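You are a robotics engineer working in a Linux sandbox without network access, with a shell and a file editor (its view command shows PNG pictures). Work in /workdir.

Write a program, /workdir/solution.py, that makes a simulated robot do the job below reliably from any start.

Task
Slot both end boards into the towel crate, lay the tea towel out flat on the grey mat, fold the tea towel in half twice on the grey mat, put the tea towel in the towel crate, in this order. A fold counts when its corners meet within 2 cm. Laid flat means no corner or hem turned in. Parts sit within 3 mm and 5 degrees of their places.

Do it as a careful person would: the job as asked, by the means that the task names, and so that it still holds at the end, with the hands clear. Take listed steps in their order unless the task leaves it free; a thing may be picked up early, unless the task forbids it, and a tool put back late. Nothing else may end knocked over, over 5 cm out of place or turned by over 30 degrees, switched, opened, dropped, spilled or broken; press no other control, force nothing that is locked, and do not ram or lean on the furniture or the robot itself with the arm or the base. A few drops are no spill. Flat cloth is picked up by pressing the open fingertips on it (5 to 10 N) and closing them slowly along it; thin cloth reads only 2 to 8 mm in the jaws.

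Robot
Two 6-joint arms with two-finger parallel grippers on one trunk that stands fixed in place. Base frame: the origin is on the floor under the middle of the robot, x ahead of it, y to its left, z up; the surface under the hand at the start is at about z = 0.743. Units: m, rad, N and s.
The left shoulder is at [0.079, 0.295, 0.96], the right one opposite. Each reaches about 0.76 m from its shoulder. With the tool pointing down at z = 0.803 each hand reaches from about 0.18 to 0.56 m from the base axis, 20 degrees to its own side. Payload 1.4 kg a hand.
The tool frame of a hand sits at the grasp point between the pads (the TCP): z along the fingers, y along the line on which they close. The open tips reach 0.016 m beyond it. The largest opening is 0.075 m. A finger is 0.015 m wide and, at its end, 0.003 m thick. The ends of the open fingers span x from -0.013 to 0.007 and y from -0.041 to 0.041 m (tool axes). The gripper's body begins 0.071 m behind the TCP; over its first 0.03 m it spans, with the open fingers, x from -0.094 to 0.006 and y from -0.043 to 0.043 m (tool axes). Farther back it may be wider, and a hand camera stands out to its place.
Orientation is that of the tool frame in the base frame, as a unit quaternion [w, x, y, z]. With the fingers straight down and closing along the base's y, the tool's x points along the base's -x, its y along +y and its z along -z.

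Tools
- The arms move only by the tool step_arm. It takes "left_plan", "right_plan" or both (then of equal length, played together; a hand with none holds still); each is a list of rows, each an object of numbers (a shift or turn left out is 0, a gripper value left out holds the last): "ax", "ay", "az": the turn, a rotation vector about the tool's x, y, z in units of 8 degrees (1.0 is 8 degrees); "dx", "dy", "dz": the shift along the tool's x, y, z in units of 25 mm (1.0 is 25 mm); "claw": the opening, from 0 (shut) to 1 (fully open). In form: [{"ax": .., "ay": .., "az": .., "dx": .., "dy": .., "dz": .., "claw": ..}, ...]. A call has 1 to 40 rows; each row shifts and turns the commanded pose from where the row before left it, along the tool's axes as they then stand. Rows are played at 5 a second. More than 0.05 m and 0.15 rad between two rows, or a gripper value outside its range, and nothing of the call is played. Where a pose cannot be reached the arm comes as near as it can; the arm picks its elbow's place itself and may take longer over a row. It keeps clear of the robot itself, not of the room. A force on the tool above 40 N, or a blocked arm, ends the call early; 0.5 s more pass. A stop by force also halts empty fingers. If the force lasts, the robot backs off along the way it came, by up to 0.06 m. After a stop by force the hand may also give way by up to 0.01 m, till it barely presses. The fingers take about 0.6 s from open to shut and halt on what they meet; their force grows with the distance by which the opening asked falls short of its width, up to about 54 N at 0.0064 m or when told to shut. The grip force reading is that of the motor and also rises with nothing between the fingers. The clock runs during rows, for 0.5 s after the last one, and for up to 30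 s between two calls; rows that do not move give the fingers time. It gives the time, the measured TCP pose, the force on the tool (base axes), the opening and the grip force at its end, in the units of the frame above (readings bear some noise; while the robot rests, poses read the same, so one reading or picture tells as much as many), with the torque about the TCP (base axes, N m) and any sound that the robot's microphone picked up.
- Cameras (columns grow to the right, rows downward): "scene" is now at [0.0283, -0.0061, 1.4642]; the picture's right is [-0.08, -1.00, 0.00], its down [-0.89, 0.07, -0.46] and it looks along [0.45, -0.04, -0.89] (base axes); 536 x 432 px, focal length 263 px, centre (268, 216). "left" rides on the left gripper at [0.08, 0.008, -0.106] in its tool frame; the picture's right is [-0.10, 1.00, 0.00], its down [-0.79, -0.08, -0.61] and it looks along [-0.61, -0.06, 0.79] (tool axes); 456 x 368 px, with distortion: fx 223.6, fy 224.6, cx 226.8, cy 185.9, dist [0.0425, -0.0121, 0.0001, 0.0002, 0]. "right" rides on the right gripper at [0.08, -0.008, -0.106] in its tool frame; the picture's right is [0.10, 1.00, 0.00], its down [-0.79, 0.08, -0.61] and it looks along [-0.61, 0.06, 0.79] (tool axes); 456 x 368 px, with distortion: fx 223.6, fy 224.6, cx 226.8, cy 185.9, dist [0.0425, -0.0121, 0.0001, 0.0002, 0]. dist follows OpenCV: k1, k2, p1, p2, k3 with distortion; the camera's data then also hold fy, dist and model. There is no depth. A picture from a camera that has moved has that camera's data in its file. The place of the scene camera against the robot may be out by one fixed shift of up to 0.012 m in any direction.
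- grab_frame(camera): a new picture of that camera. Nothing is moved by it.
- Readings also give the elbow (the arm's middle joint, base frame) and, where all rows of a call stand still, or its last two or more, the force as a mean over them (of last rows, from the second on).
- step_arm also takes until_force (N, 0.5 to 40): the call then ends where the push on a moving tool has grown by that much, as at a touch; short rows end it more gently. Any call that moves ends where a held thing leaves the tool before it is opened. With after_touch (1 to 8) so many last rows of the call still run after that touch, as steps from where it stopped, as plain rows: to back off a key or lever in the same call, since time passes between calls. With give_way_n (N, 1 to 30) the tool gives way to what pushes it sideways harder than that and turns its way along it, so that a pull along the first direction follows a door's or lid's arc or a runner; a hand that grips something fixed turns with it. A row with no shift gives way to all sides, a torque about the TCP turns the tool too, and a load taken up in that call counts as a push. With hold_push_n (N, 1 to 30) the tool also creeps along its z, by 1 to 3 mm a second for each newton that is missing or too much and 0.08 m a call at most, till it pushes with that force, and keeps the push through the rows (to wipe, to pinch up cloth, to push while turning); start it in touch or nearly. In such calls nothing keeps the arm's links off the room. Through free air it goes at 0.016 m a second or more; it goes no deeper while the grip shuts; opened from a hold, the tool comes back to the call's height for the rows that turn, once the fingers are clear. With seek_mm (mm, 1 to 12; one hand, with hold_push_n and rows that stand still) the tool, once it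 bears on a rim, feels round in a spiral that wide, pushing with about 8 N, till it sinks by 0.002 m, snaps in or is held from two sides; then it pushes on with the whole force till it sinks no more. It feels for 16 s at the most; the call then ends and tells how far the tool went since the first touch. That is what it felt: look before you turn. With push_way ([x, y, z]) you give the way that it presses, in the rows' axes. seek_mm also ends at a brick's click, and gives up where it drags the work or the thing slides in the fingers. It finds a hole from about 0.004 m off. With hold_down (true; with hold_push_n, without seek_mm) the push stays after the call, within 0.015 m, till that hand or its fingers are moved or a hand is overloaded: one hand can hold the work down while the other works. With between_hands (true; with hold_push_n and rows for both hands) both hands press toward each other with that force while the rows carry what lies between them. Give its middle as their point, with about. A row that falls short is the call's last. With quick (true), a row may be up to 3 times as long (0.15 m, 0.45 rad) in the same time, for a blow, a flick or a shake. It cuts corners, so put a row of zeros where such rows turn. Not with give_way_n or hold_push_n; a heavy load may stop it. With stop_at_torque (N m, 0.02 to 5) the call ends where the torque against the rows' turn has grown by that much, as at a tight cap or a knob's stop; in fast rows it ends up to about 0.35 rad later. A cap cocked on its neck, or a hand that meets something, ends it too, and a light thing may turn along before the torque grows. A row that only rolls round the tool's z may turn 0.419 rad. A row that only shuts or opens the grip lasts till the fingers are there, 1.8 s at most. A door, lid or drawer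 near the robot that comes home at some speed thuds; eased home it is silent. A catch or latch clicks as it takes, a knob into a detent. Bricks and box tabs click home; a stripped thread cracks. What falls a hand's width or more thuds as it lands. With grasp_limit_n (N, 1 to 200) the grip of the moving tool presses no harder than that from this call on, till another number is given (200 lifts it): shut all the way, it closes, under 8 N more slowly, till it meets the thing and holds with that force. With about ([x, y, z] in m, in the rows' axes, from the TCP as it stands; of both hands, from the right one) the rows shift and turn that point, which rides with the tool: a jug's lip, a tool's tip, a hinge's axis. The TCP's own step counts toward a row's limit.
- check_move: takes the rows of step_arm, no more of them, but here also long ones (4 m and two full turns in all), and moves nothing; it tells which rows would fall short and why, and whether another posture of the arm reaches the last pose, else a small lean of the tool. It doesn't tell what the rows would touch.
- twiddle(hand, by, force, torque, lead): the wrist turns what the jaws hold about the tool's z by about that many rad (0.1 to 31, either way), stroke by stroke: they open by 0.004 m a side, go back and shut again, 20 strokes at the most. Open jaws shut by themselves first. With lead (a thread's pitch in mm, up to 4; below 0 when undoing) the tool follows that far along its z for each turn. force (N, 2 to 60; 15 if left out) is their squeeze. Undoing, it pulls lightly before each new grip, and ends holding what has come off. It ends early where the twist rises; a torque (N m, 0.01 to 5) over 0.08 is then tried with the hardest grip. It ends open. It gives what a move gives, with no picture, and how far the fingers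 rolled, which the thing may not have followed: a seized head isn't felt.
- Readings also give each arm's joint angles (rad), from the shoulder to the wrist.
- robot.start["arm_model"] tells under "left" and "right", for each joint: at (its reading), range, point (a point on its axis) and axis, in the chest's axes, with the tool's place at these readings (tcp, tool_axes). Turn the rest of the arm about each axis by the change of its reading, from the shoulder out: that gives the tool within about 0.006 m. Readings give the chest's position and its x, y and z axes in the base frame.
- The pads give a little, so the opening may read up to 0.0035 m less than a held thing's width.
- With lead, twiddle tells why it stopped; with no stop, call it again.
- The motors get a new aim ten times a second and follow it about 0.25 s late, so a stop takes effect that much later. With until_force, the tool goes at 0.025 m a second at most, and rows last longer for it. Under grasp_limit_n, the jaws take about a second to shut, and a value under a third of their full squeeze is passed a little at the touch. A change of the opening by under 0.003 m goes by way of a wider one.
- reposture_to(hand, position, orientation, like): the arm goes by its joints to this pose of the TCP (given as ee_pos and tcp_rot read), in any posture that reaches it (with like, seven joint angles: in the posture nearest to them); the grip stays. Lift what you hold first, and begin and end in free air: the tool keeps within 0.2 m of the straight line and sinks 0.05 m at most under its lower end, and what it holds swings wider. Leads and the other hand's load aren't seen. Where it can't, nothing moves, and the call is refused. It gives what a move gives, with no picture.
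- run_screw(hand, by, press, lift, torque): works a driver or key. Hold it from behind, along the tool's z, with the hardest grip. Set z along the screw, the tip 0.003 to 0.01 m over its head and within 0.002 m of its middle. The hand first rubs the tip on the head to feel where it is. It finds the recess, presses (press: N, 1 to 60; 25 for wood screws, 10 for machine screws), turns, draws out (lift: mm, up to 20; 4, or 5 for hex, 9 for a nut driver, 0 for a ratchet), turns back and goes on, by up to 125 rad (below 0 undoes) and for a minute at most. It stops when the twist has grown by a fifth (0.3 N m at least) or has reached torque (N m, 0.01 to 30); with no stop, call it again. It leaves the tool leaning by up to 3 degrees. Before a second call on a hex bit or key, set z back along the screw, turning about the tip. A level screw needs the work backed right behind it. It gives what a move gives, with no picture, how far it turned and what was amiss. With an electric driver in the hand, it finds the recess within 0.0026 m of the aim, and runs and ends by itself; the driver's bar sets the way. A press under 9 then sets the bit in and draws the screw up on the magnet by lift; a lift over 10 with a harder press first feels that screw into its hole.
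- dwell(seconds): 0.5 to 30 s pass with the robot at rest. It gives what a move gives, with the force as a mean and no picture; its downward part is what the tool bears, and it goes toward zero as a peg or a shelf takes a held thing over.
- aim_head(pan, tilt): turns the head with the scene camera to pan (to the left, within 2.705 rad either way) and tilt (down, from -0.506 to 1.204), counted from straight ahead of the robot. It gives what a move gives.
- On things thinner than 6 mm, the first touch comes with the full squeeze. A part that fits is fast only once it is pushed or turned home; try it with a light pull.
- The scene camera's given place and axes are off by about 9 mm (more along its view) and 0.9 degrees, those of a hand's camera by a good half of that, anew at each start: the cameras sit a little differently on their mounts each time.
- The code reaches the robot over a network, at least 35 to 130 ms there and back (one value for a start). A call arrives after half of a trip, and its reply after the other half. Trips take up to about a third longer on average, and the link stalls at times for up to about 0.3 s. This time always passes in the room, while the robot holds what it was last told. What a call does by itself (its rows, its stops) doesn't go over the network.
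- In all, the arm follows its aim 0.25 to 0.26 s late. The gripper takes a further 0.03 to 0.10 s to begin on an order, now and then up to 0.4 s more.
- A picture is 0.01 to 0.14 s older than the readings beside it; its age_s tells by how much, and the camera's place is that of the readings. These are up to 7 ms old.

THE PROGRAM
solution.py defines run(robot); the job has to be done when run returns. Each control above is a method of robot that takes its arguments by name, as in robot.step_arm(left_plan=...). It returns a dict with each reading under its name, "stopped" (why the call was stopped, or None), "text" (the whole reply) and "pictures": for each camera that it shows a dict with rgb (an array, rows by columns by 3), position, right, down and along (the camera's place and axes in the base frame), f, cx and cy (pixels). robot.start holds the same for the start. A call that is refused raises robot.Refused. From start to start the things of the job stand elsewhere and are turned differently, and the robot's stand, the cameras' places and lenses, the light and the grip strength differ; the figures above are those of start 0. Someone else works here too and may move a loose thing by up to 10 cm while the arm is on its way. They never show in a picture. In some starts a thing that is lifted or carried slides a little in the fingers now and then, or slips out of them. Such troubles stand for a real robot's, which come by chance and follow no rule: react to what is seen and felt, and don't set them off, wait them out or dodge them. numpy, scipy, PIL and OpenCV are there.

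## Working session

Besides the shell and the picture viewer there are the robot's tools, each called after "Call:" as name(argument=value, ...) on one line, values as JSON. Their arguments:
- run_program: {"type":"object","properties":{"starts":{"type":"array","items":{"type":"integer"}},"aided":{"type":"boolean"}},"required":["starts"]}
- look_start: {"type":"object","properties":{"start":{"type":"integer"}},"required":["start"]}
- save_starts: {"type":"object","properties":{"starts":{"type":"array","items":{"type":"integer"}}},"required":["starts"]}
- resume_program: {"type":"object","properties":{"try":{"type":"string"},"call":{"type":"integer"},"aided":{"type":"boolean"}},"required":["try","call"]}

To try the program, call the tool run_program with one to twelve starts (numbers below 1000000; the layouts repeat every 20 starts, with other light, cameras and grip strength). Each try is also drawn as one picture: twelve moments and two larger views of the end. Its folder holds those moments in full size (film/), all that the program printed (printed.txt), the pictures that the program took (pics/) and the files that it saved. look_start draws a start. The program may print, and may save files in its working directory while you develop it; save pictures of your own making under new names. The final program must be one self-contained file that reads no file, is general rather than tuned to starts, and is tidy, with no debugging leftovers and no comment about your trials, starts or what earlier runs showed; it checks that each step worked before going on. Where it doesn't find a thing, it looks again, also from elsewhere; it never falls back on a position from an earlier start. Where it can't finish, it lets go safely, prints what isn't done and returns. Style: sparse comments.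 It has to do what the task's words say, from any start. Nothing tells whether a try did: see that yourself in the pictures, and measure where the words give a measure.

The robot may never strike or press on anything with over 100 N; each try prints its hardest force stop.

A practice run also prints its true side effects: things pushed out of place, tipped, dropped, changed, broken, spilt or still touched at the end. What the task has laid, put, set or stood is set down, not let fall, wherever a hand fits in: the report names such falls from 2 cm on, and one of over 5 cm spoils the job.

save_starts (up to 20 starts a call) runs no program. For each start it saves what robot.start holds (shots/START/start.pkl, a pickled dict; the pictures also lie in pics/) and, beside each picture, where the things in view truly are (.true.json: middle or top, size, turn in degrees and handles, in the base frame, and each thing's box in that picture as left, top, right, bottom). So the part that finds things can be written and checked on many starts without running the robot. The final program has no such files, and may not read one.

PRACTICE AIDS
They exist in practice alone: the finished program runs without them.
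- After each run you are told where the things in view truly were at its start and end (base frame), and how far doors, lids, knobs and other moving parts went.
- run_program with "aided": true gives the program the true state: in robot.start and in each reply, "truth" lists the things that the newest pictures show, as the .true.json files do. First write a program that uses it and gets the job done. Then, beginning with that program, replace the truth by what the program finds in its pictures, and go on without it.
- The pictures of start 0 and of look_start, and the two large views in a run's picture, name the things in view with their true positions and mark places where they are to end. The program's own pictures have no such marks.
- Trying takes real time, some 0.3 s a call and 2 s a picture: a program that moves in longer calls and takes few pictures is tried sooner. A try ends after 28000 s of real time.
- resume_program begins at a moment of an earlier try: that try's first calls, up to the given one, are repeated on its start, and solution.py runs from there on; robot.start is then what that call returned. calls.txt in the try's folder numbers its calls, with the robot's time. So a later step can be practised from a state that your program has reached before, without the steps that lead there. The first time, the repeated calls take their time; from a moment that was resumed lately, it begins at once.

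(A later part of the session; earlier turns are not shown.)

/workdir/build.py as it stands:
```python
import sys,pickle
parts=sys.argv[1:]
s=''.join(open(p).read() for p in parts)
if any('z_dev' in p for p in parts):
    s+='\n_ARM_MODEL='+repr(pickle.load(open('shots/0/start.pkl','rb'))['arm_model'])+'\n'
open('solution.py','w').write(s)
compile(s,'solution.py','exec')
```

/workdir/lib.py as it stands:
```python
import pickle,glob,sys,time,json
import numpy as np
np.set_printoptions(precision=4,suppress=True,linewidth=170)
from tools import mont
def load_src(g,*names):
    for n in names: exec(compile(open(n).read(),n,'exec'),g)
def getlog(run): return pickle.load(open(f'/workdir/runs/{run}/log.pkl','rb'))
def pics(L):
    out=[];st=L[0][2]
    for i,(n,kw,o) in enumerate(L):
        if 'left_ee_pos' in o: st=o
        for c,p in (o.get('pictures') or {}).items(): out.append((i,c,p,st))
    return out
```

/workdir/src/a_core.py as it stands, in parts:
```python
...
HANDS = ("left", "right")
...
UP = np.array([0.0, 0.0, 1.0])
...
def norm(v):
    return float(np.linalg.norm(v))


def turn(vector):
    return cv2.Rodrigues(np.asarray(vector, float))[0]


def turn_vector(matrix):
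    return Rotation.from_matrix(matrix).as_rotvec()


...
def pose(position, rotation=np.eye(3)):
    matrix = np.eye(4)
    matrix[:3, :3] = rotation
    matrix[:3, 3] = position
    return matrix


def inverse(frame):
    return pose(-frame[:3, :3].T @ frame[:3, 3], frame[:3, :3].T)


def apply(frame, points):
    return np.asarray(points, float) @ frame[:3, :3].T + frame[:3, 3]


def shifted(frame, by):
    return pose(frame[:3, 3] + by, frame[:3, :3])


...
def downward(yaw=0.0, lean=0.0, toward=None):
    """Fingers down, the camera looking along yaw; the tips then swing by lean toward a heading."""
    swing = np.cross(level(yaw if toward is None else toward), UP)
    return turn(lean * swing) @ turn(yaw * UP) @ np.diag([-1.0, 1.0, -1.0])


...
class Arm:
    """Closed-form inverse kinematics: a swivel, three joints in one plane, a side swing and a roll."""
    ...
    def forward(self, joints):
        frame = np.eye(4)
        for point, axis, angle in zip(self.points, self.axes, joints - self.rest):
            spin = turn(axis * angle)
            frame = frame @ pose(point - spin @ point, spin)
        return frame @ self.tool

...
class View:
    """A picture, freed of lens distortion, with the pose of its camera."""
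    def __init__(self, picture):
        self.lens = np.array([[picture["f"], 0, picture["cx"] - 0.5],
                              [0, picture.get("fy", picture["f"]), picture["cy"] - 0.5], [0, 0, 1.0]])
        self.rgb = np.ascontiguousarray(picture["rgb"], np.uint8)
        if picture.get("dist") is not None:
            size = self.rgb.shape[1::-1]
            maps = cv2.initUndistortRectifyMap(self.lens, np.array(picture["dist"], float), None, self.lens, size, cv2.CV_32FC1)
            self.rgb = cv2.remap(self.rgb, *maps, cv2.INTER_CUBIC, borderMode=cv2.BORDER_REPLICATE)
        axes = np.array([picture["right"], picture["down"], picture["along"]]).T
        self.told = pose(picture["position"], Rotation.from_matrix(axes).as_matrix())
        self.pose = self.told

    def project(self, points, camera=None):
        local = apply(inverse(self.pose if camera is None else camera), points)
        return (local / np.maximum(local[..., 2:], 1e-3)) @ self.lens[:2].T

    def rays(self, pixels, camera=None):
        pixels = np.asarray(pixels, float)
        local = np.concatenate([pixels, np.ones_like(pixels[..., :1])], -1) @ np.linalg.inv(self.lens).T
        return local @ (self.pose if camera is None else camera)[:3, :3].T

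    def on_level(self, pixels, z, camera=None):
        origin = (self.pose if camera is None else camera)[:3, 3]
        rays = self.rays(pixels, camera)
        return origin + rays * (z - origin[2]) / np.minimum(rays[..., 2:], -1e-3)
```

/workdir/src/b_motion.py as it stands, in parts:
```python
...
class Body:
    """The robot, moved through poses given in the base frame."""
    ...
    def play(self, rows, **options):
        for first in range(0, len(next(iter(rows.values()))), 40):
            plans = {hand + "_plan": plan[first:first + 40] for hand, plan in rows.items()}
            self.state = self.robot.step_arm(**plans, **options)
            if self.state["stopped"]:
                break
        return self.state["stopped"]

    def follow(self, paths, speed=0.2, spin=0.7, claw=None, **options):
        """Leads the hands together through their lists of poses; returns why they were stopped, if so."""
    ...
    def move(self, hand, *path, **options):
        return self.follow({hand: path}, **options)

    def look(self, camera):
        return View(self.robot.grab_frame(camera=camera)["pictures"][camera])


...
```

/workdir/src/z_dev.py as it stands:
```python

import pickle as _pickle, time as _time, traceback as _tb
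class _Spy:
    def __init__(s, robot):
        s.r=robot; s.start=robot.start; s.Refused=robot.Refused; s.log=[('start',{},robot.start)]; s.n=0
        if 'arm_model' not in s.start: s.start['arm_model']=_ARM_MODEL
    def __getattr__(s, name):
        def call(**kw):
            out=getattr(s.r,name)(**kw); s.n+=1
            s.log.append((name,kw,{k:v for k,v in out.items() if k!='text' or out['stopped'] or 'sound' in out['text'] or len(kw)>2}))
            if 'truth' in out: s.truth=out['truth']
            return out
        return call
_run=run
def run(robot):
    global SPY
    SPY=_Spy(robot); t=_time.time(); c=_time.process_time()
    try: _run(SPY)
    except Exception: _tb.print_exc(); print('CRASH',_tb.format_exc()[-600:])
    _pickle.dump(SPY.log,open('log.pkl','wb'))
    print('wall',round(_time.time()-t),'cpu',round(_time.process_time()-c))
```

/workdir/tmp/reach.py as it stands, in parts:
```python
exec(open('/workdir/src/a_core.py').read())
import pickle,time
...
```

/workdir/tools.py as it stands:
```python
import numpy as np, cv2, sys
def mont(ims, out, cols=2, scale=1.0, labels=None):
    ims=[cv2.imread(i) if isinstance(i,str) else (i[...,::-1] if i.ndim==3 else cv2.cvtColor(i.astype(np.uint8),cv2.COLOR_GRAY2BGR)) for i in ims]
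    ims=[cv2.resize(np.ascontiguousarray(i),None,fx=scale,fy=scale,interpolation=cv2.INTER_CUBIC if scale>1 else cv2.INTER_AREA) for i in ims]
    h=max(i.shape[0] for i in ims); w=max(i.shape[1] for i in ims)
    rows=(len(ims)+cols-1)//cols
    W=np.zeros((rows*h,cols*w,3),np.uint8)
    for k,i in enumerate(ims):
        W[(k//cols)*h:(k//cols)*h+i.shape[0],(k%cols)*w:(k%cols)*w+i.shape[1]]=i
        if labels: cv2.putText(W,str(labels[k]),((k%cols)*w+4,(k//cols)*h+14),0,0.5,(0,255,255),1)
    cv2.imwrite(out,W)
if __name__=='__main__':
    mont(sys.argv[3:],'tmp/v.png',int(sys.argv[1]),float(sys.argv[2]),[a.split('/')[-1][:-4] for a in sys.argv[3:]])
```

View /workdir/tmp/v.png

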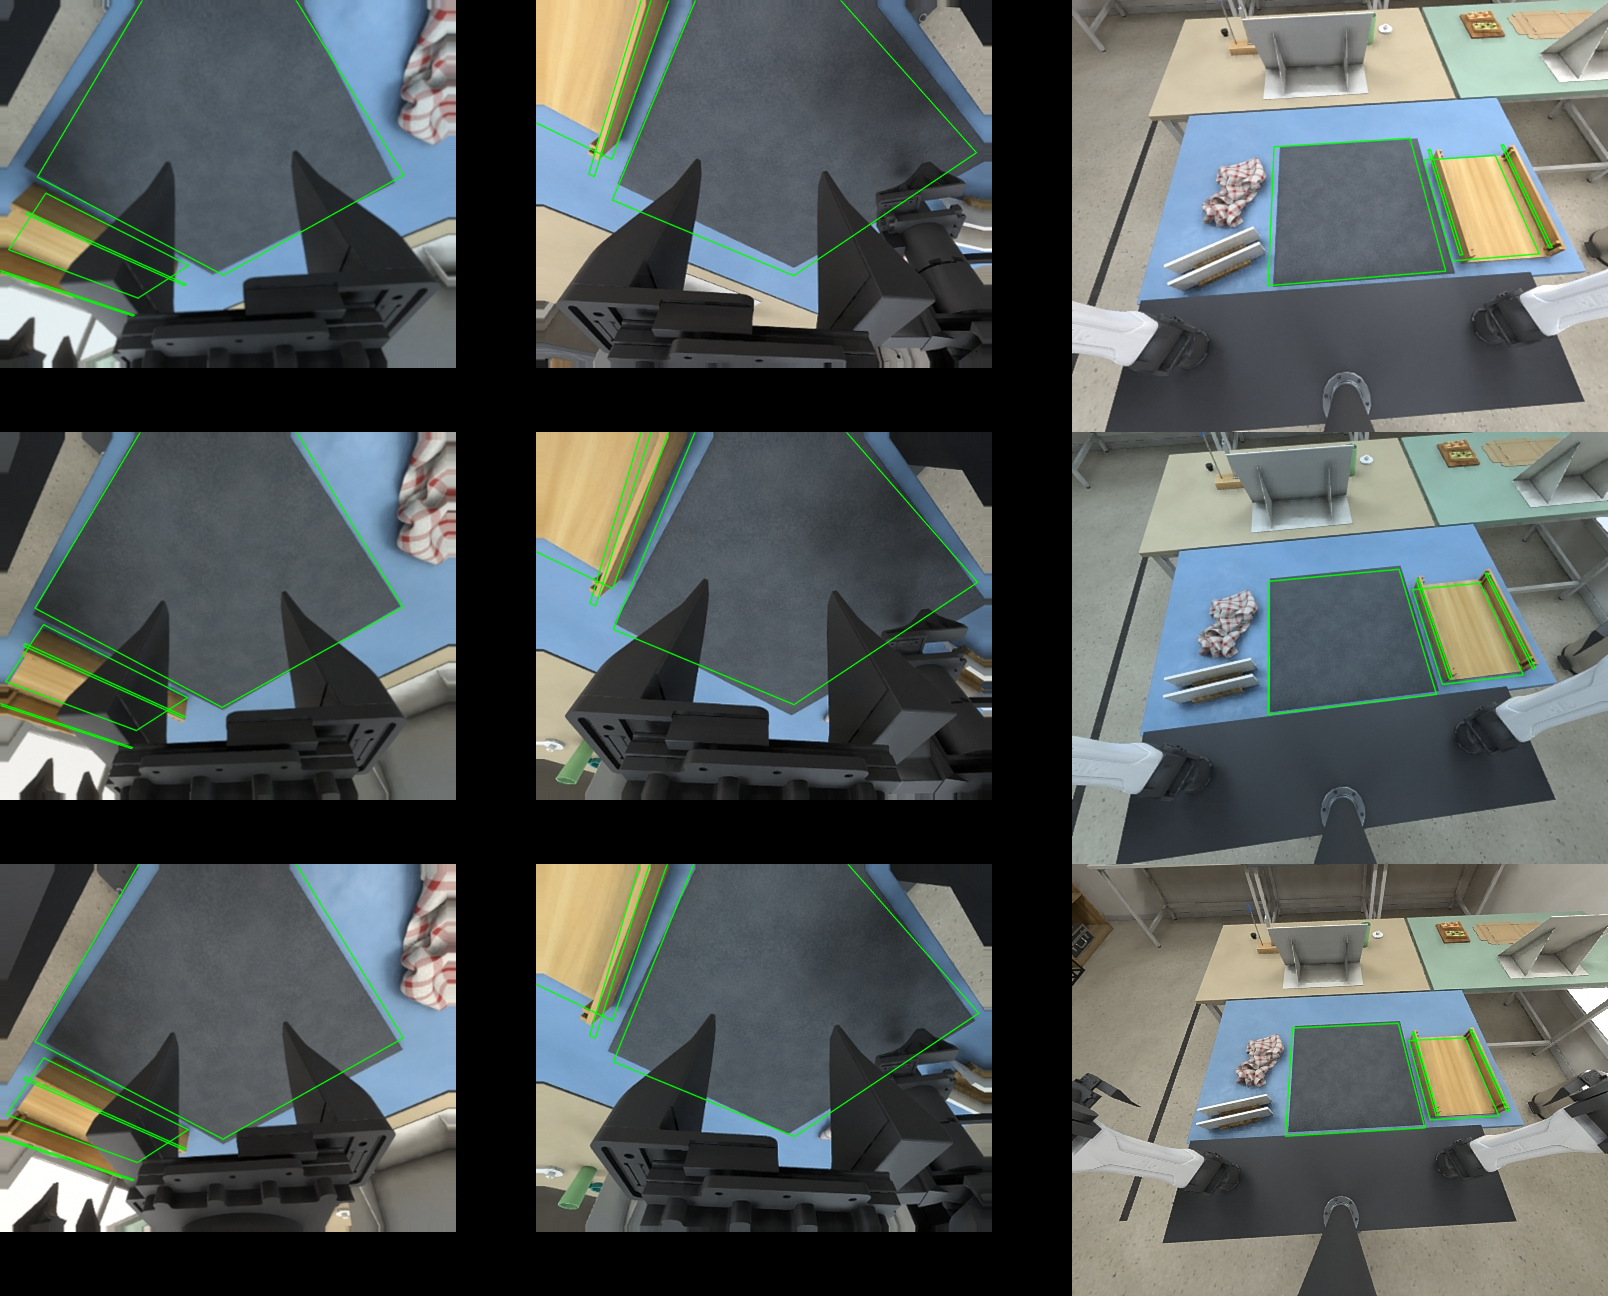

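```bash
cd /workdir; cat > tmp/col.py <<'EOF'
from lib import *
load_src(globals(),'src/a_core.py')
for s in range(20):
    d=pickle.load(open(f'shots/{s}/start.pkl','rb'))
    out=f'{s:2d} '
    for c,pts in (('scene',[[.42,.5,.74],[.25,.1,.743],[.3,-.43,.748]]),('left',[[.4,.22,.74],[.4,.1,.743]]),('right',[[.4,.21,.74],[.35,-.1,.743],[.45,-.42,.748]])):
        v=View(d['pictures'][c])
        for p in pts:
            u=np.int32(v.project(np.array(p)))
            if 3<u[0]<v.rgb.shape[1] and 3<u[1]<v.rgb.shape[0]: out+='%3d %3d %3d, '%tuple(np.median(v.rgb[u[1]-3:u[1]+4,u[0]-3:u[0]+4].reshape(-1,3),0))
            else: out+='           , '
        out+='| '
    w,x,y,z=d['right_tcp_rot']; T=pose(d['right_ee_pos'],Rotation.from_quat([x,y,z,w]).as_matrix()); M=inverse(T)@v.told
    print(out,M[:3,3],np.degrees(turn_vector(M[:3,:3])).round(1))
EOF
./py tmp/col.py
```

```text
 0 139 175 217,  78  85  92, 242 204 143, | 132 175 219,  84  95 105, | 129 162 202,  77  84  91, 217 184 127, |  [ 0.0797 -0.008  -0.1076] [-30.5 -27.6  81.1]
 1 167 211 252,  93 101 112, 248 216 153, | 160 199 242,  92  98 110, | 156 192 236,  86  92 105, 225 198 146, |  [ 0.0792 -0.0078 -0.1077] [-30.6 -27.6  81.1]
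 2 148 174 203,  85  85  85, 234 184 117, | 141 167 193,  89  89  90, | 144 175 209,  93  98 101, 228 190 126, |  [ 0.08   -0.0074 -0.1076] [-30.5 -27.8  81.1]
 3 133 157 184,  68  68  68, 207 162 101, | 139 170 200,  90  94  95, | 146 176 205,  92  95  96, 239 194 124, |  [ 0.0792 -0.0079 -0.1077] [-30.5 -27.8  81.2]
 4 148 188 230,  78  84  91, 245 221 161, | 151 188 227, 104 110 118, |  91 106 119,  96 108 119, 235 223 168, |  [ 0.0796 -0.0084 -0.1077] [-30.6 -27.7  81.2]
 5 142 163 185,  80  79  78, 241 186 117, | 157 184 206, 100  99  96, | 120 141 159,  71  72  70, 204 166 106, |  [ 0.0802 -0.0072 -0.1082] [-30.6 -27.8  81.1]
 6 118 162 208,  60  71  79, 189 172 124, | 135 172 207,  85  91  96, |  87  97 105,  86  94 101, 234 203 139, |  [ 0.0798 -0.0083 -0.108 ] [-30.5 -27.8  81.1]
 7 160 198 240,  82  87  93, 228 190 129, | 156 191 217,  95 101 100, | 174 214 252,  98 104 107, 255 216 143, |  [ 0.0795 -0.0078 -0.1079] [-30.4 -27.7  81.2]
 8 132 160 190,  63  64  66, 205 162 104, | 136 169 203,  87  92  95, |  83  90  95,  92  97 100, 244 202 132, |  [ 0.0793 -0.0075 -0.1075] [-30.6 -27.8  81. ]
 9 127 150 177,  74  74  75, 198 155  98, | 140 164 190,  89  89  88, | 131 170 209,  80  90  97, 223 201 141, |  [ 0.0798 -0.0081 -0.1074] [-30.7 -27.8  81.1]
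10 142 178 222,  80  85  93, 214 177 120, | 132 168 204,  90  96 101, | 159 197 245, 104 111 123, 255 234 165, |  [ 0.0788 -0.0076 -0.1078] [-30.5 -27.6  81.1]
11 135 167 198,  71  75  79, 205 171 113, | 137 167 199,  86  89  92, | 129 169 209,  79  89  96, 223 197 136, |  [ 0.079  -0.0084 -0.1078] [-30.5 -27.7  81.2]
12 156 188 217,  76  78  77, 255 227 154, | 186 227 255, 126 134 136, | 120 141 157, 104 109 109, 250 222 151, |  [ 0.08   -0.008  -0.1084] [-30.5 -27.7  81.2]
13 119 169 218,  73  89  99, 207 195 138, | 123 154 185,  79  84  88, | 110 138 173,  67  72  78, 175 148 103, |  [ 0.0797 -0.0074 -0.1078] [-30.6 -27.7  81.2]
14 143 179 216,  68  72  75, 227 190 126, | 130 160 194,  87  91  95, | 139 166 195,  89  91  94, 229 188 123, |  [ 0.0799 -0.0081 -0.108 ] [-30.7 -27.7  81.2]
15 148 179 203,  72  73  70, 235 190 117, | 144 182 210,  92  99 100, | 136 163 183,  81  84  81, 218 176 107, |  [ 0.0794 -0.0076 -0.1077] [-30.6 -27.8  81.1]
16 133 173 209,  65  72  75, 214 184 123, | 148 185 219,  93  99 102, | 174 219 255, 107 115 123, 255 249 178, |  [ 0.0803 -0.0078 -0.1076] [-30.7 -27.7  81.2]
17 143 165 188,  81  79  77, 225 173 108, | 126 157 187,  81  85  88, | 129 155 182,  86  87  88, 222 181 116, |  [ 0.0789 -0.0078 -0.1081] [-30.5 -27.7  81.1]
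18 170 205 247,  86  90  96, 238 198 137, | 149 193 225,  96 106 109, | 158 189 228,  92  97 104, 229 195 137, |  [ 0.0796 -0.0078 -0.1082] [-30.5 -27.7  81. ]
19 171 200 224,  84  83  83, 233 186 118, | 168 196 219, 102 103 102, | 197 230 254, 113 113 113, 211 168  99, |  [ 0.0798 -0.0086 -0.1087] [-30.5 -27.7  81.1]
```

```bash
cd /workdir; cat > src/c_edges.py <<'EOF'


# ---------------------------------------------------------------- edge fitting

COLOURS = {"table": (143, 178, 212), "mat": (85, 90, 94), "wood": (226, 188, 124),
           "board": (225, 228, 228), "room": (150, 145, 135)}
SIDE_SHADE = {"wood": (0.66, 0.56, 0.42), "board": (0.72, 0.72, 0.72), "mat": (0.9, 0.9, 0.9), "table": (0.9, 0.9, 0.9)}


class Box:
    """A block of some material; it belongs to a part, in whose frame it is given."""

    def __init__(self, part, material, centre, size, fine=False):
        self.part, self.material, self.fine = part, material, fine
        self.centre, self.half = np.array(centre, float), np.array(size, float) / 2

    def edges(self):
        for axis in range(3):
            for u, v in ((-1, -1), (-1, 1), (1, -1), (1, 1)):
                a, b = np.roll([-1, u, v], axis), np.roll([1, u, v], axis)
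                if self.half[2] > 0.003 or min(a[2], b[2]) > 0:
                    yield self.centre + a * self.half, self.centre + b * self.half


def first_hit(boxes, frames, origin, rays):
    """Depth and expected log colour of what each ray meets first."""
    depth = np.full(len(rays), np.inf)
    colour = np.tile(np.log(COLOURS["room"]), (len(rays), 1))
    for box in boxes:
        frame = frames[box.part]
        start = apply(inverse(frame), origin) - box.centre
        way = rays @ frame[:3, :3]
        way[np.abs(way) < 1e-9] = 1e-9
        near = (-np.sign(way) * box.half - start) / way
        far = (np.sign(way) * box.half - start) / way
        entry = near.max(1)
        hit = (entry < far.min(1)) & (entry > 0) & (entry < depth)
        depth[hit] = entry[hit]
        sideways = np.abs(frame[2, :3])[near[hit].argmax(1)] < 0.7
        colour[hit] = np.log(COLOURS[box.material]) + sideways[:, None] * np.log(SIDE_SHADE[box.material])
    return depth, colour


def sample(image, pixels, border=cv2.BORDER_REPLICATE, outside=0):
    pixels = np.asarray(pixels, np.float32)
    flat = pixels.reshape(len(pixels), -1, 2)
    values = cv2.remap(image, flat, None, cv2.INTER_LINEAR, borderMode=border, borderValue=outside)
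    return values.reshape(pixels.shape[:-1] + image.shape[2:])


class Matches:
    """Points on the edges of modelled parts, each with the line in the picture on which it was seen."""

    def __init__(self, view, boxes, frames, reach, parts=None, camera=None):
        self.view = view
        camera = view.pose if camera is None else camera
        self.part, self.point = np.zeros(0, str), np.zeros((0, 3))
        self.pixel = self.normal = np.zeros((0, 2))
        self.expected = self.part
        found = [edge for box in boxes if (parts is None or box.part in parts) and (reach < 5 or not box.fine)
                 for a, b in box.edges() for edge in self.spread(box.part, a, b, frames[box.part], camera)]
        if not found:
            return
        part, point, pixel, normal, depth = map(np.concatenate, zip(*found))
        sides = np.concatenate([pixel, pixel + 1.2 * normal, pixel - 1.2 * normal])
        met, colour = first_hit(boxes, frames, camera[:3, 3], view.rays(sides, camera))
        _, ahead, behind = np.split(colour, 3)
        change = ahead - behind
        keep = (met[:len(pixel)] > depth - 0.001) & (np.linalg.norm(change, axis=1) > 0.3)
        keep &= sample(view.hidden, pixel, cv2.BORDER_CONSTANT, 1) == 0
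        if not keep.any():
            return
        part, point, pixel, normal, change = (v[keep] for v in (part, point, pixel, normal, change))
        offset, good = self.search(pixel, normal, change, reach)
        self.expected = part
        self.part, self.point, self.normal = part[good], point[good], normal[good]
        self.pixel = (pixel + offset[:, None] * normal)[good]

    def spread(self, part, a, b, frame, camera):
        share = np.linspace(0, 1, 25)
        local = apply(inverse(camera) @ frame, a + share[:, None] * (b - a))
        front = local[:, 2] > 0.04
        if front.sum() < 2:
            return
        pixels = self.view.project(local[front], np.eye(4))
        run = np.linalg.norm(pixels - pixels[0], axis=1)
        if run[-1] < 5:
            return
        points = a + np.interp(np.linspace(2.5, run[-1] - 2.5, int(run[-1] / 4)), run, share[front])[:, None] * (b - a)
        local = apply(inverse(camera) @ frame, points)
        along = (pixels[-1] - pixels[0]) / run[-1]
        pixels = self.view.project(local, np.eye(4))
        inside = ((pixels > 4) & (pixels < np.array(self.view.rgb.shape[1::-1]) - 5)).all(1)
        count = int(inside.sum())
        if count:
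            yield np.full(count, part), points[inside], pixels[inside], np.tile([-along[1], along[0]], (count, 1)), local[inside, 2]

    def search(self, pixel, normal, change, reach):
        steps = np.arange(-reach - 1.5, reach + 1.6, 0.5)
        line = pixel[:, None] + steps[None, :, None] * normal[:, None]
        along = (normal[:, ::-1] * [1, -1])[:, None]
        profile = sum(sample(self.view.smooth, line + k * along) for k in (-1.3, 0, 1.3)) / 3
        covered = ndimage.maximum_filter1d(sample(self.view.hidden, line, cv2.BORDER_CONSTANT, 1), 7, axis=1)[:, 3:-3]
        logs = np.log(profile + 4)
        jump = stress_hue(logs[:, 6:] - logs[:, :-6])
        wanted = stress_hue(change)
        size = np.linalg.norm(wanted, axis=1)[:, None]
        agreeing = np.einsum("nsc,nc->ns", jump, wanted) / size
        astray = np.sqrt(np.maximum((jump ** 2).sum(2) - agreeing ** 2, 0))
        score = np.minimum((agreeing - 0.6 * astray) / size, 0.8)
        slope = np.linalg.norm(profile[:, 2:] - profile[:, :-2], axis=2)
        left, middle, right = slope[:, 1:-3], slope[:, 2:-2], slope[:, 3:-1]
        score[(middle < left) | (middle <= right) | (covered > 0)] = 0
        best = (score * (1 - 0.4 * np.abs(steps[3:-3]) / reach)).argmax(1)
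        pick = np.arange(len(best)), best
        fraction = 0.5 * (right[pick] - left[pick]) / np.maximum(2 * middle[pick] - left[pick] - right[pick], 1e-6)
        return steps[3:-3][best] + 0.5 * np.clip(fraction, -1, 1), score[pick] > 0.15

    def misfit(self, frames, camera):
        world = np.zeros_like(self.point)
        for part in np.unique(self.part):
            mine = self.part == part
            world[mine] = apply(frames[part], self.point[mine])
        return ((self.view.project(world, camera) - self.pixel) * self.normal).sum(1)

    def support(self, frames, camera, part=None, within=1.2):
        """The number of edge points that fit, and their share of those that should show."""
        fits = np.abs(self.misfit(frames, camera)) < within
        if part is None:
            return int(fits.sum()), fits.sum() / max(len(self.expected), 1)
        count = int((fits & (self.part == part)).sum())
        return count, count / max((self.expected == part).sum(), 1)


def stress_hue(logs):
    return logs - 0.55 * logs.mean(-1, keepdims=True)


def nudged(frame, by):
    """A frame shifted and turned about its own origin along the outer axes."""
    return pose(frame[:3, 3] + by[:3], turn(by[3:6]) @ frame[:3, :3])


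def robust_fit(misfit, values, spread, scale, rounds=4):
    """Gauss-Newton with Cauchy weights; the values are drawn toward zero as their spread says."""
    values, spread = np.array(values, float), np.asarray(spread, float)
    errors = misfit(values)
    slopes = np.array([(misfit(values + 0.01 * step) - errors) / 0.01 for step in np.diag(spread)]).T
    for _ in range(rounds):
        weighted = slopes.T * (0.25 / (scale ** 2 + errors ** 2))
        values -= spread * np.linalg.solve(weighted @ slopes + np.eye(len(values)), weighted @ errors + values / spread)
        errors = misfit(values)
    return values
EOF
python3 - <<'EOF'
s=open('/workdir/src/a_core.py').read()
s=s.replace("""        self.pose = self.told
""","""        self.pose = self.told
        self.smooth = cv2.GaussianBlur(self.rgb.astype(np.float32), (0, 0), 0.7)
        self.hidden = np.zeros(self.rgb.shape[:2], np.uint8)
""")
open('/workdir/src/a_core.py','w').write(s)
EOF
cat > tmp/fit1.py <<'EOF'
from lib import *
load_src(globals(),'src/a_core.py','src/c_edges.py')
def crate_boxes(wall=.008,cl=.008,slot=.010,dep=.010):
    B=[Box('crate','wood',(0,0,.004),(.358,.252,.008))]
    for s in (-1,1):
        B.append(Box('crate','wood',(0,s*(.126-wall/2),.03),(.358,wall,.06)))
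        for e in (-1,1):
            for k in (0,1): B.append(Box('crate','wood',(e*(.179-cl/2-k*(cl+slot)),s*(.126-wall-dep/2),.034),(cl,dep,.052),True))
    return B
def show(v,M,frames,cam,sc=2):
    im=cv2.resize(v.rgb,None,fx=sc,fy=sc,interpolation=cv2.INTER_CUBIC)
    e=M.misfit(frames,cam)
    for p,n,d in zip(M.pixel,M.normal,e):
        cv2.circle(im,tuple(np.int32(((p+n*d+.5)*sc-.5)*16)),12,(0,255,0) if abs(d)<.7 else (255,0,0),-1,cv2.LINE_AA,4)
    return im
if __name__=='__main__':
  for s in (0,6,11):
    P=pics(getlog(f'003_start{s}'))
    v=View(P[44][2])
    B=crate_boxes()+[Box('mat','mat',(0,0,.0015),(.49,.49,.003)),Box('table','table',(0,0,-.001),(.7,1.2,.002))]
    F={'crate':pose([.405,-.465,.74]),'mat':pose([.445,-.07,.74]),'table':pose([.52,-.03,.74])}
    x=np.zeros(6)
    for reach in (14,6,3,2):
        M=Matches(v,B,F,reach,('mat','crate'),nudged(v.told,x))
        x=robust_fit(lambda x:M.misfit(F,nudged(v.told,x)),x,[.01]*3+[.02]*3,reach/5)
    v.pose=nudged(v.told,x)
    print(x[:3],np.degrees(x[3:]),M.support(F,v.pose),np.median(np.abs(M.misfit(F,v.pose))))
    l=np.log(v.smooth+4); m=(l[...,2]-l[...,0]); ref=sample(m,v.project(np.array([[.42,.5,.74]])))[0]
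    m=(m>ref-.17)&(v.smooth[...,2]>140)
    c=max(cv2.findContours(m.astype(np.uint8),cv2.RETR_EXTERNAL,cv2.CHAIN_APPROX_NONE)[0],key=cv2.contourArea)
    q=cv2.approxPolyN(cv2.convexHull(c),4).reshape(-1,2)
    print(v.on_level(q,.74)[:,:2].ravel())
EOF
./py tmp/fit1.py
```

```text
[-0.0013  0.0043 -0.0168] [ 0.7952 -0.8437  0.6438] (361, np.float64(0.9401041666666666)) 0.11211184452424018
[ 0.1772 -0.6671  0.1838  0.5287  0.8829  0.5303  0.8849 -0.667 ]
[-0.0008  0.0005 -0.0054] [ 0.5342  0.3598 -0.2462] (347, np.float64(0.9429347826086957)) 0.10345637864311161
[ 0.1791 -0.6658  0.185   0.5291  0.8799  0.5306  0.8806 -0.6711]
[-0.0058 -0.0045  0.0093] [0.7325 0.6386 0.3978] (288, np.float64(0.9632107023411371)) 0.11675308090798256
[ 0.1788 -0.6636  0.1949  0.5262  0.8831  0.5293  0.8759 -0.6665]
```

```bash
cd /workdir; cat > tmp/fit2.py <<'EOF'
from fit1 import *
def world(truth,**k):
    B=crate_boxes(**k)+[Box('mat','mat',(0,0,.0015),(.49,.49,.003)),Box('table','table',(0,0,-.001),(.7,1.2,.002))]
    F={'crate':pose([.405,-.465,.74]),'mat':pose([.445,-.07,.74]),'table':pose([.53,-.07,.74])}
    for i,t in enumerate([t for t in truth if t['name']=='end board']):
        B.append(Box(f'b{i}','board',(0,0,0),(.234,.008,.066))); F[f'b{i}']=pose(t['centre'],turn(UP*np.radians(t['yaw'])))
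    return B,F
def gmask(vs):
    a=np.array([v.smooth for v in vs]); m=(np.sort(a.max(-1),0)[-2]<105).astype(np.uint8); m[:140]=0; m[300:]=1
    return cv2.dilate(cv2.morphologyEx(m,cv2.MORPH_CLOSE,np.ones((15,15))),np.ones((5,5)))
if __name__=='__main__':
  ims=[];DATA={}
  for s in (0,6,11):
    L=getlog(f'003_start{s}'); P=pics(L); d=L[0][2]
    B,F=world(d['truth'])
    for h in HANDS:
        A=Arm(d['arm_model'][h],pose([0,0,.96]))
        PP=[p for p in P if p[1]==h][:13]; vs=[View(p[2]) for p in PP]; gm=gmask(vs)
        for v,p in zip(vs,PP):
            v.hidden=gm; x=np.zeros(6); t=time.time()
            for reach in (25,12,6,3,2):
                M=Matches(v,B,F,reach,('mat','crate','table'),nudged(v.told,x))
                x=robust_fit(lambda x:M.misfit(F,nudged(v.told,x)),x,[.015]*3+[.05]*3,reach/5)
            v.pose=nudged(v.told,x); E=inverse(v.told)@v.pose
            q=np.array(p[3][h+'_joint angles'])[A.used]
            n,sh=M.support(F,v.pose)
            if s==0: print(h,p[0],(E[:3,3]*1000).round(1),np.degrees(turn_vector(E[:3,:3])).round(2),n,round(sh,2),np.median(np.abs(M.misfit(F,v.pose))).round(2),q.round(1),round(time.time()-t,2))
            DATA.setdefault((s,h),[]).append((p[0],q,v.told,v.pose,n,sh,v.lens,np.array([apply(F[a],b) for a,b in zip(M.part,M.point)]),M.pixel,M.normal))
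            if s==0 and h=='right' and p[0] in(9,29): ims.append(show(v,M,F,v.pose))
  pickle.dump(DATA,open('tmp/data.pkl','wb'))
  mont(ims,'tmp/v.png',2,1)
EOF
./py tmp/fit2.py
```

```text
left 0 [-8.9 -0.2  2.9] [-0.56  2.09 -3.04] 151 0.93 0.09 [0.3 0.2 1.6 1.3 1.6 0.3] 0.26
left 3 [-9.8 -1.7  0.8] [-0.94  1.59 -3.2 ] 92 0.99 0.06 [-0.1  0.1  1.9  1.1  1.6 -0.1] 0.19
left 8 [-4.7  5.1 -3.4] [-0.69  1.94 -2.89] 42 0.47 0.16 [ 0.  -0.1  2.3  0.9  1.6 -1. ] 0.14
left 13 [-2.7 -0.3 -1. ] [ 0.68  1.34 -2.13] 23 0.45 0.36 [ 0.  -0.1  2.4  0.8  1.6 -1.1] 0.1
left 18 [-13.1   4.6   2.5] [-0.38  1.89 -3.25] 91 0.54 0.07 [-0.  -0.2  2.5  0.8  1.6 -0.1] 0.1
left 23 [-8.3  0.2  4.6] [-0.18  2.47 -2.67] 298 0.86 0.13 [0.7 0.6 1.1 1.5 1.6 0.1] 0.14
left 28 [-6.  -0.8  5.1] [-0.07  2.47 -2.68] 198 0.83 0.09 [0.8 0.8 1.  1.3 1.6 0.1] 0.13
left 33 [-6.4  1.3  5.8] [-0.06  2.38 -2.28] 120 0.93 0.04 [0.7 0.7 1.2 1.2 1.6 1. ] 0.19
left 38 [ 0.4  2.6 -2.9] [ 0.7   1.04 -2.68] 174 0.78 0.08 [ 0.9  0.8  1.1  1.3  1.6 -0.9] 0.14
left 43 [-9.6 -2.5  2.6] [-0.13  2.01 -2.25] 368 0.9 0.14 [0.7 0.5 1.1 1.1 1.6 0. ] 0.15
left 48 [-6.2 -1.7  1.1] [ 0.23  2.28 -2.13] 372 0.95 0.14 [0.7 0.9 1.  0.6 1.6 0. ] 0.14
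left 53 [ 0.7 11.9 -2.9] [ 0.22  0.66 -4.21] 167 0.82 0.05 [0.7 0.5 1.9 0.7 1.6 0. ] 0.13
left 58 [-7.4  4.3  7.1] [-0.18  1.78 -2.95] 111 0.91 0.12 [0.3 0.1 1.8 1.2 1.6 0.3] 0.13
right 0 [  8.7 -15.6   7.3] [-4.7   0.04 -1.68] 447 0.87 0.12 [0.7 0.2 1.5 1.5 1.6 0.7] 0.18
right 4 [  0.1 -10.6   2.2] [-2.24 -2.2  -3.28] 442 0.85 0.18 [-0.5  0.2  1.6  1.3  1.6 -0.5] 0.19
right 9 [ 0.2 -9.4  2. ] [-1.81 -2.25 -3.52] 348 0.68 0.18 [-0.6  0.2  2.1  0.8  1.6 -0.6] 0.2
right 14 [-7.  -9.7 -0.2] [-3.81  0.77 -1.3 ] 234 0.9 0.08 [-0.9  0.3  2.   0.8  1.6  0.6] 0.13
right 19 [-4.6 -9.5 -4.4] [-1.12 -1.55 -2.97] 203 0.54 0.23 [-0.4  0.1  2.3  0.7  1.6 -1. ] 0.16
right 24 [ 4.2 -1.3 -0.7] [ 1.12 -1.97 -2.99] 309 0.9 0.15 [-0.2  0.4  1.6  1.2  1.6 -1.5] 0.14
right 29 [ 5.9 -0.6 -4.8] [ 1.19 -1.83 -2.37] 143 0.86 0.06 [-0.1  1.   0.8  1.2  1.7 -1.6] 0.12
right 34 [ 3.6 -8.4  2.3] [-2.53 -1.5  -3.2 ] 322 0.86 0.17 [-0.3  1.   0.9  1.   1.5 -0.3] 0.12
right 39 [-1.2  7.6  1. ] [ 0.35  0.63 -4.45] 10 0.04 0.75 [-0.4  1.3  0.3  1.4  2.1  1.2] 0.1
right 44 [ -3.  -15.2   5.5] [-3.36 -0.85 -2.22] 422 0.89 0.15 [-0.4  0.3  1.6  1.3  1.6  0.2] 0.15
right 49 [ 4.3 -8.8  2.9] [-2.8  -2.09 -3.34] 245 0.8 0.11 [ 0.  -0.1  1.9  1.2  1.5 -0.3] 0.14
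right 54 [ 7.9 -9.1  7.4] [-3.19 -2.04 -3.13] 289 0.7 0.12 [ 0.4  0.2  1.6  1.3  1.6 -0.1] 0.17
right 59 [  9.8 -10.7   6.4] [-3.19 -1.88 -2.94] 115 0.97 0.03 [0.5 0.7 1.2 1.2 1.6 0. ] 0.1
```

View /workdir/tmp/v.png

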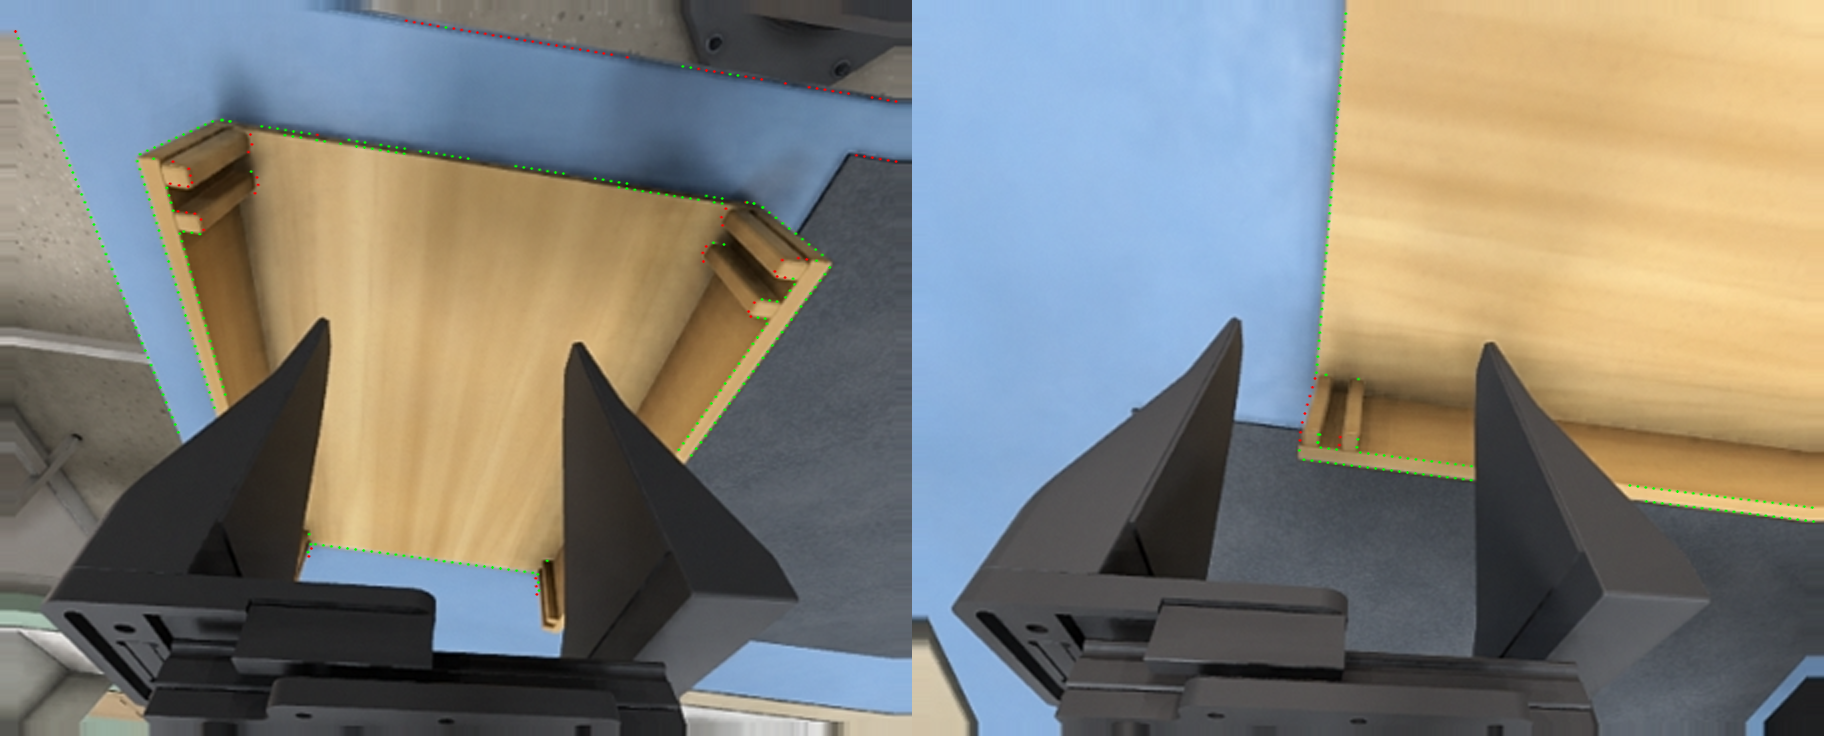

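```bash
cd /workdir; cat > tmp/fit3.py <<'EOF'
from fit2 import *
DATA=pickle.load(open('tmp/data.pkl','rb'))
d=pickle.load(open('shots/0/start.pkl','rb'))
for (s,h),D in DATA.items():
    A=Arm(d['arm_model'][h],pose([0,0,.96]))
    D=[x for x in D if x[4]>80]
    Ts=[A.forward(x[1]) for x in D]
    def cam(x,T,p):
        q=x[1]
        w=apply(T,A.wrist); r=norm((w-A.base)[:2]); 
        dq=p[6:12].copy(); dq[1]+=p[12]*(r-.3); dq[2]+=p[13]*np.sin(q[1]+q[2]-.24); dq[3]+=p[14]*np.sin(q[1]+q[2]+q[3])
        return A.forward(q+dq)@pose(p[:3],turn(p[3:6]))@inverse(T)@x[2]
    def res(p,each=False):
        out=[]
        for x,T in zip(D,Ts):
            l=apply(inverse(cam(x,T,p)),x[7]); u=(l/l[:,2:])@x[6][:2].T
            out.append(((u-x[8])*x[9]).sum(1))
        return out if each else np.concatenate(out)
    p=np.zeros(15)
    for sc in (10,3,1,1): p=robust_fit(lambda p:res(p)[::5],p,[.005]*3+[.01]*3+[.03]*6+[.03]*3,sc)
    print(s,h,(p[:3]*1000).round(1),np.degrees(p[3:6]).round(2),np.degrees(p[6:12]).round(2),np.degrees(p[12:]).round(2),np.array([np.sqrt(np.mean(e**2)) for e in res(p,True)]).round(1))
# geometry
V=[]
for s in (0,6,11):
    L=getlog(f'003_start{s}'); P=[p for p in pics(L) if p[1]=='right'][:13]; vs=[View(p[2]) for p in P]; gm=gmask(vs)
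    for v,x in zip(vs,DATA[s,'right']):
        if x[0] in (9,14,19,29,34): v.hidden=gm; v.pose=x[3]; V.append(v)
B,F=world([],dep=.008)
rows=[]
for v in V:
    x=np.zeros(6)
    for reach in (3,2):
        M=Matches(v,B,F,reach,('crate',),nudged(v.pose,x))
        x=robust_fit(lambda x:M.misfit(F,nudged(v.pose,x)),x,[.003]*3+[.01]*3,reach/5)
    c=nudged(v.pose,x); e=M.misfit(F,c)
    J=np.array([(M.misfit({'crate':shifted(F['crate'],1e-3*np.eye(3)[k])},c)-e) for k in range(3)]).T*np.sign(M.point)
    for p,j,ee in zip(np.abs(M.point),J,e): rows.append((p,j,ee))
for k,vals in ((0,(.179,.171,.161,.153)),(1,(.126,.118,.110))):
    for val in vals:
        a=[-e/j[k] for p,j,e in rows if abs(p[k]-val)<1e-5 and abs(j[k])>.6]
        print(k,val,len(a),np.percentile(a,[25,50,75]).round(2))
EOF
./py tmp/fit3.py
```

```text
0 left [-4.4 -3.4  5.1] [-0.17 -0.67 -0.25] [-0.76 -0.21  0.77  0.41 -0.35  2.52] [ 2.18 -0.74  0.09] [1.9 3.8 2.7 0.9 1.7 0.5 0.5 0.9 0.6 2.  2.1]
0 right [3.9 1.  1.3] [-0.12 -0.66 -0.06] [ 0.78 -2.13  2.04 -4.34  2.33 -0.48] [3.8  1.09 0.05] [1.6 0.9 1.1 4.7 1.  1.7 4.7 1.  3.3 1.3 2.7 1.4]
6 left [ 2.7 -1.2  1.9] [-0.17  0.23  0.16] [-0.54 -0.24 -0.18 -0.49  0.39 -1.28] [0.76 0.82 0.56] [1.4 2.4 1.5 0.6 1.1 1.1 0.7 1.1 0.6 1.6 1.6]
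6 right [-7.3 -0.7  3. ] [ 1.13 -0.46 -0.17] [ 1.37  3.   -2.55  3.07  1.6  -1.57] [-2.69 -0.82 -0.82] [7.5 2.3 5.3 6.6 1.  1.1 4.4 1.6 2.  1.5 2.7 6.  8.7]
11 left [ 7.8 -2.4 -6.2] [0.01 0.17 0.09] [-1.42 -0.17  1.21  0.61 -1.89 -0.6 ] [ 1.65 -0.73  0.65] [0.6 4.3 2.6 0.6 1.5 2.4 0.5 1.6 0.6 1.8 1.7]
11 right [-2.3 -6.9  1.5] [ 0.74 -1.12 -0.22] [ 0.43  0.35 -0.58  0.75 -0.51 -2.56] [ 0.7  -0.06 -0.03] [1.  0.7 2.6 1.7 1.1 0.9 0.6 1.2 0.7 1.2 0.6 1.3 1.8]
0 0.179 948 [-0.09  0.01  0.13]
0 0.171 48 [-1.12 -0.88 -0.68]
0 0.161 43 [-0.99 -0.72 -0.49]
0 0.153 51 [-0.07  0.11  0.29]
1 0.126 680 [-0.16 -0.07  0.02]
1 0.118 604 [-0.02  0.14  0.26]
1 0.11 199 [-0.92 -0.58  1.03]
```

```bash
cd /workdir; cat > tmp/e2.py <<'EOF'

def run(robot):
    b=Body(robot); r=np.radians
    def P(x,y,z,yaw=0,lean=0,toward=None): return pose([x,y,z],downward(r(yaw),r(lean),None if toward is None else r(toward)))
    def rep(tag,h='left'):
        s=b.state; t=[t for t in s['truth'] if t['name']=='tea towel']
        print(tag,s['time'],round(_time.time()-t0),s['stopped'],s[h+'_ee_pos'],s[h+'_wrist_force'],s.get(h+'_mean force'),s[h+'_grip_width'],s[h+'_grip_force'],[(k,v) for k,v in s.items() if isinstance(v,str) and k not in('text','stopped')], (t[0]['own_corners'],t[0]['lies_open']) if t and tag[0]=='T' else '')
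    t0=_time.time()
    b.follow({'left':[P(0.5,0.44,0.84,0)],'right':[P(0.33,-0.465,0.80,0)]})
    for c in (1,0.55,0.11,0):
        b.play({h:[{'claw':c},{},{}] for h in HANDS}); rep('claw'); b.look('left'); b.look('right')
    b.follow({'left':[P(0.5,0.40,0.9,0),P(0.42,0.10,0.85,-20,0)],'right':[P(0.33,-0.465,0.9,0),P(0.40,-0.08,0.85,90,50)]},claw=1)
    b.look('right')
    b.move('left',P(0.42,0.07,0.85,-90,0)); b.look('right')
    b.move('left',P(0.42,0.10,0.78,0,0)); rep('above')
    b.move('left',P(0.42,0.10,0.74,0,0),speed=0.02,until_force=5); rep('touch'); b.look('right')
    b.play({'left':[{}]*5}); rep('still')
    b.play({'left':[{}]*10},hold_push_n=6); rep('push')
    b.play({'left':[{}]*5}); rep('still')
    b.move('left',P(0.42,0.10,0.765,0,0)); rep('above')
    b.play({'left':[{}]*10},hold_push_n=6); rep('push')
    b.move('left',P(0.42,0.10,0.82,0,0),P(0.41,0.28,0.82,-30,0),P(0.41,0.28,0.77,-30,0),claw=0.6); rep('above'); b.look('left')
    b.play({'left':[{}]*10},hold_push_n=6); rep('push'); b.look('left')
    b.play({'left':[{'claw':c} for c in np.linspace(0.54,0,10)]+[{}]},hold_push_n=6); rep('T shut'); b.look('left')
    b.move('left',P(0.41,0.28,0.85,-30,0)); rep('T lift'); b.look('left')
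    b.follow({'left':[P(0.45,0.28,1.0,-20,25),P(0.48,0.26,1.22,-10,65),P(0.45,0.0,1.22,-40,65)],'right':[P(0.35,-0.3,0.9,70,50)]}); rep('T hang')
    b.state=robot.dwell(seconds=2); rep('T hang')
    b.look('left'); b.look('right'); b.look('scene')
    b.move('right',P(0.15,-0.57,0.97,-70,0))
    b.move('left',P(0.55,-0.15,1.17,-40,65),P(0.45,-0.07,0.98,-40,40),P(0.35,0.03,0.83,-40,10),P(0.28,0.10,0.78,-40,0)); rep('T laid')
    b.play({'left':[{'claw':0.6},{}]}); rep('T open')
    b.move('left',P(0.3,0.1,0.95,-40,0)); b.look('left')
    b.move('left',P(0.3,0.3,0.97,0,0),P(0.2,0.55,0.97,60,0)); b.look('scene'); rep('T end')
EOF
python3 build.py src/a_core.py src/b_motion.py tmp/e2.py src/z_dev.py
```

```text
(no output)
```

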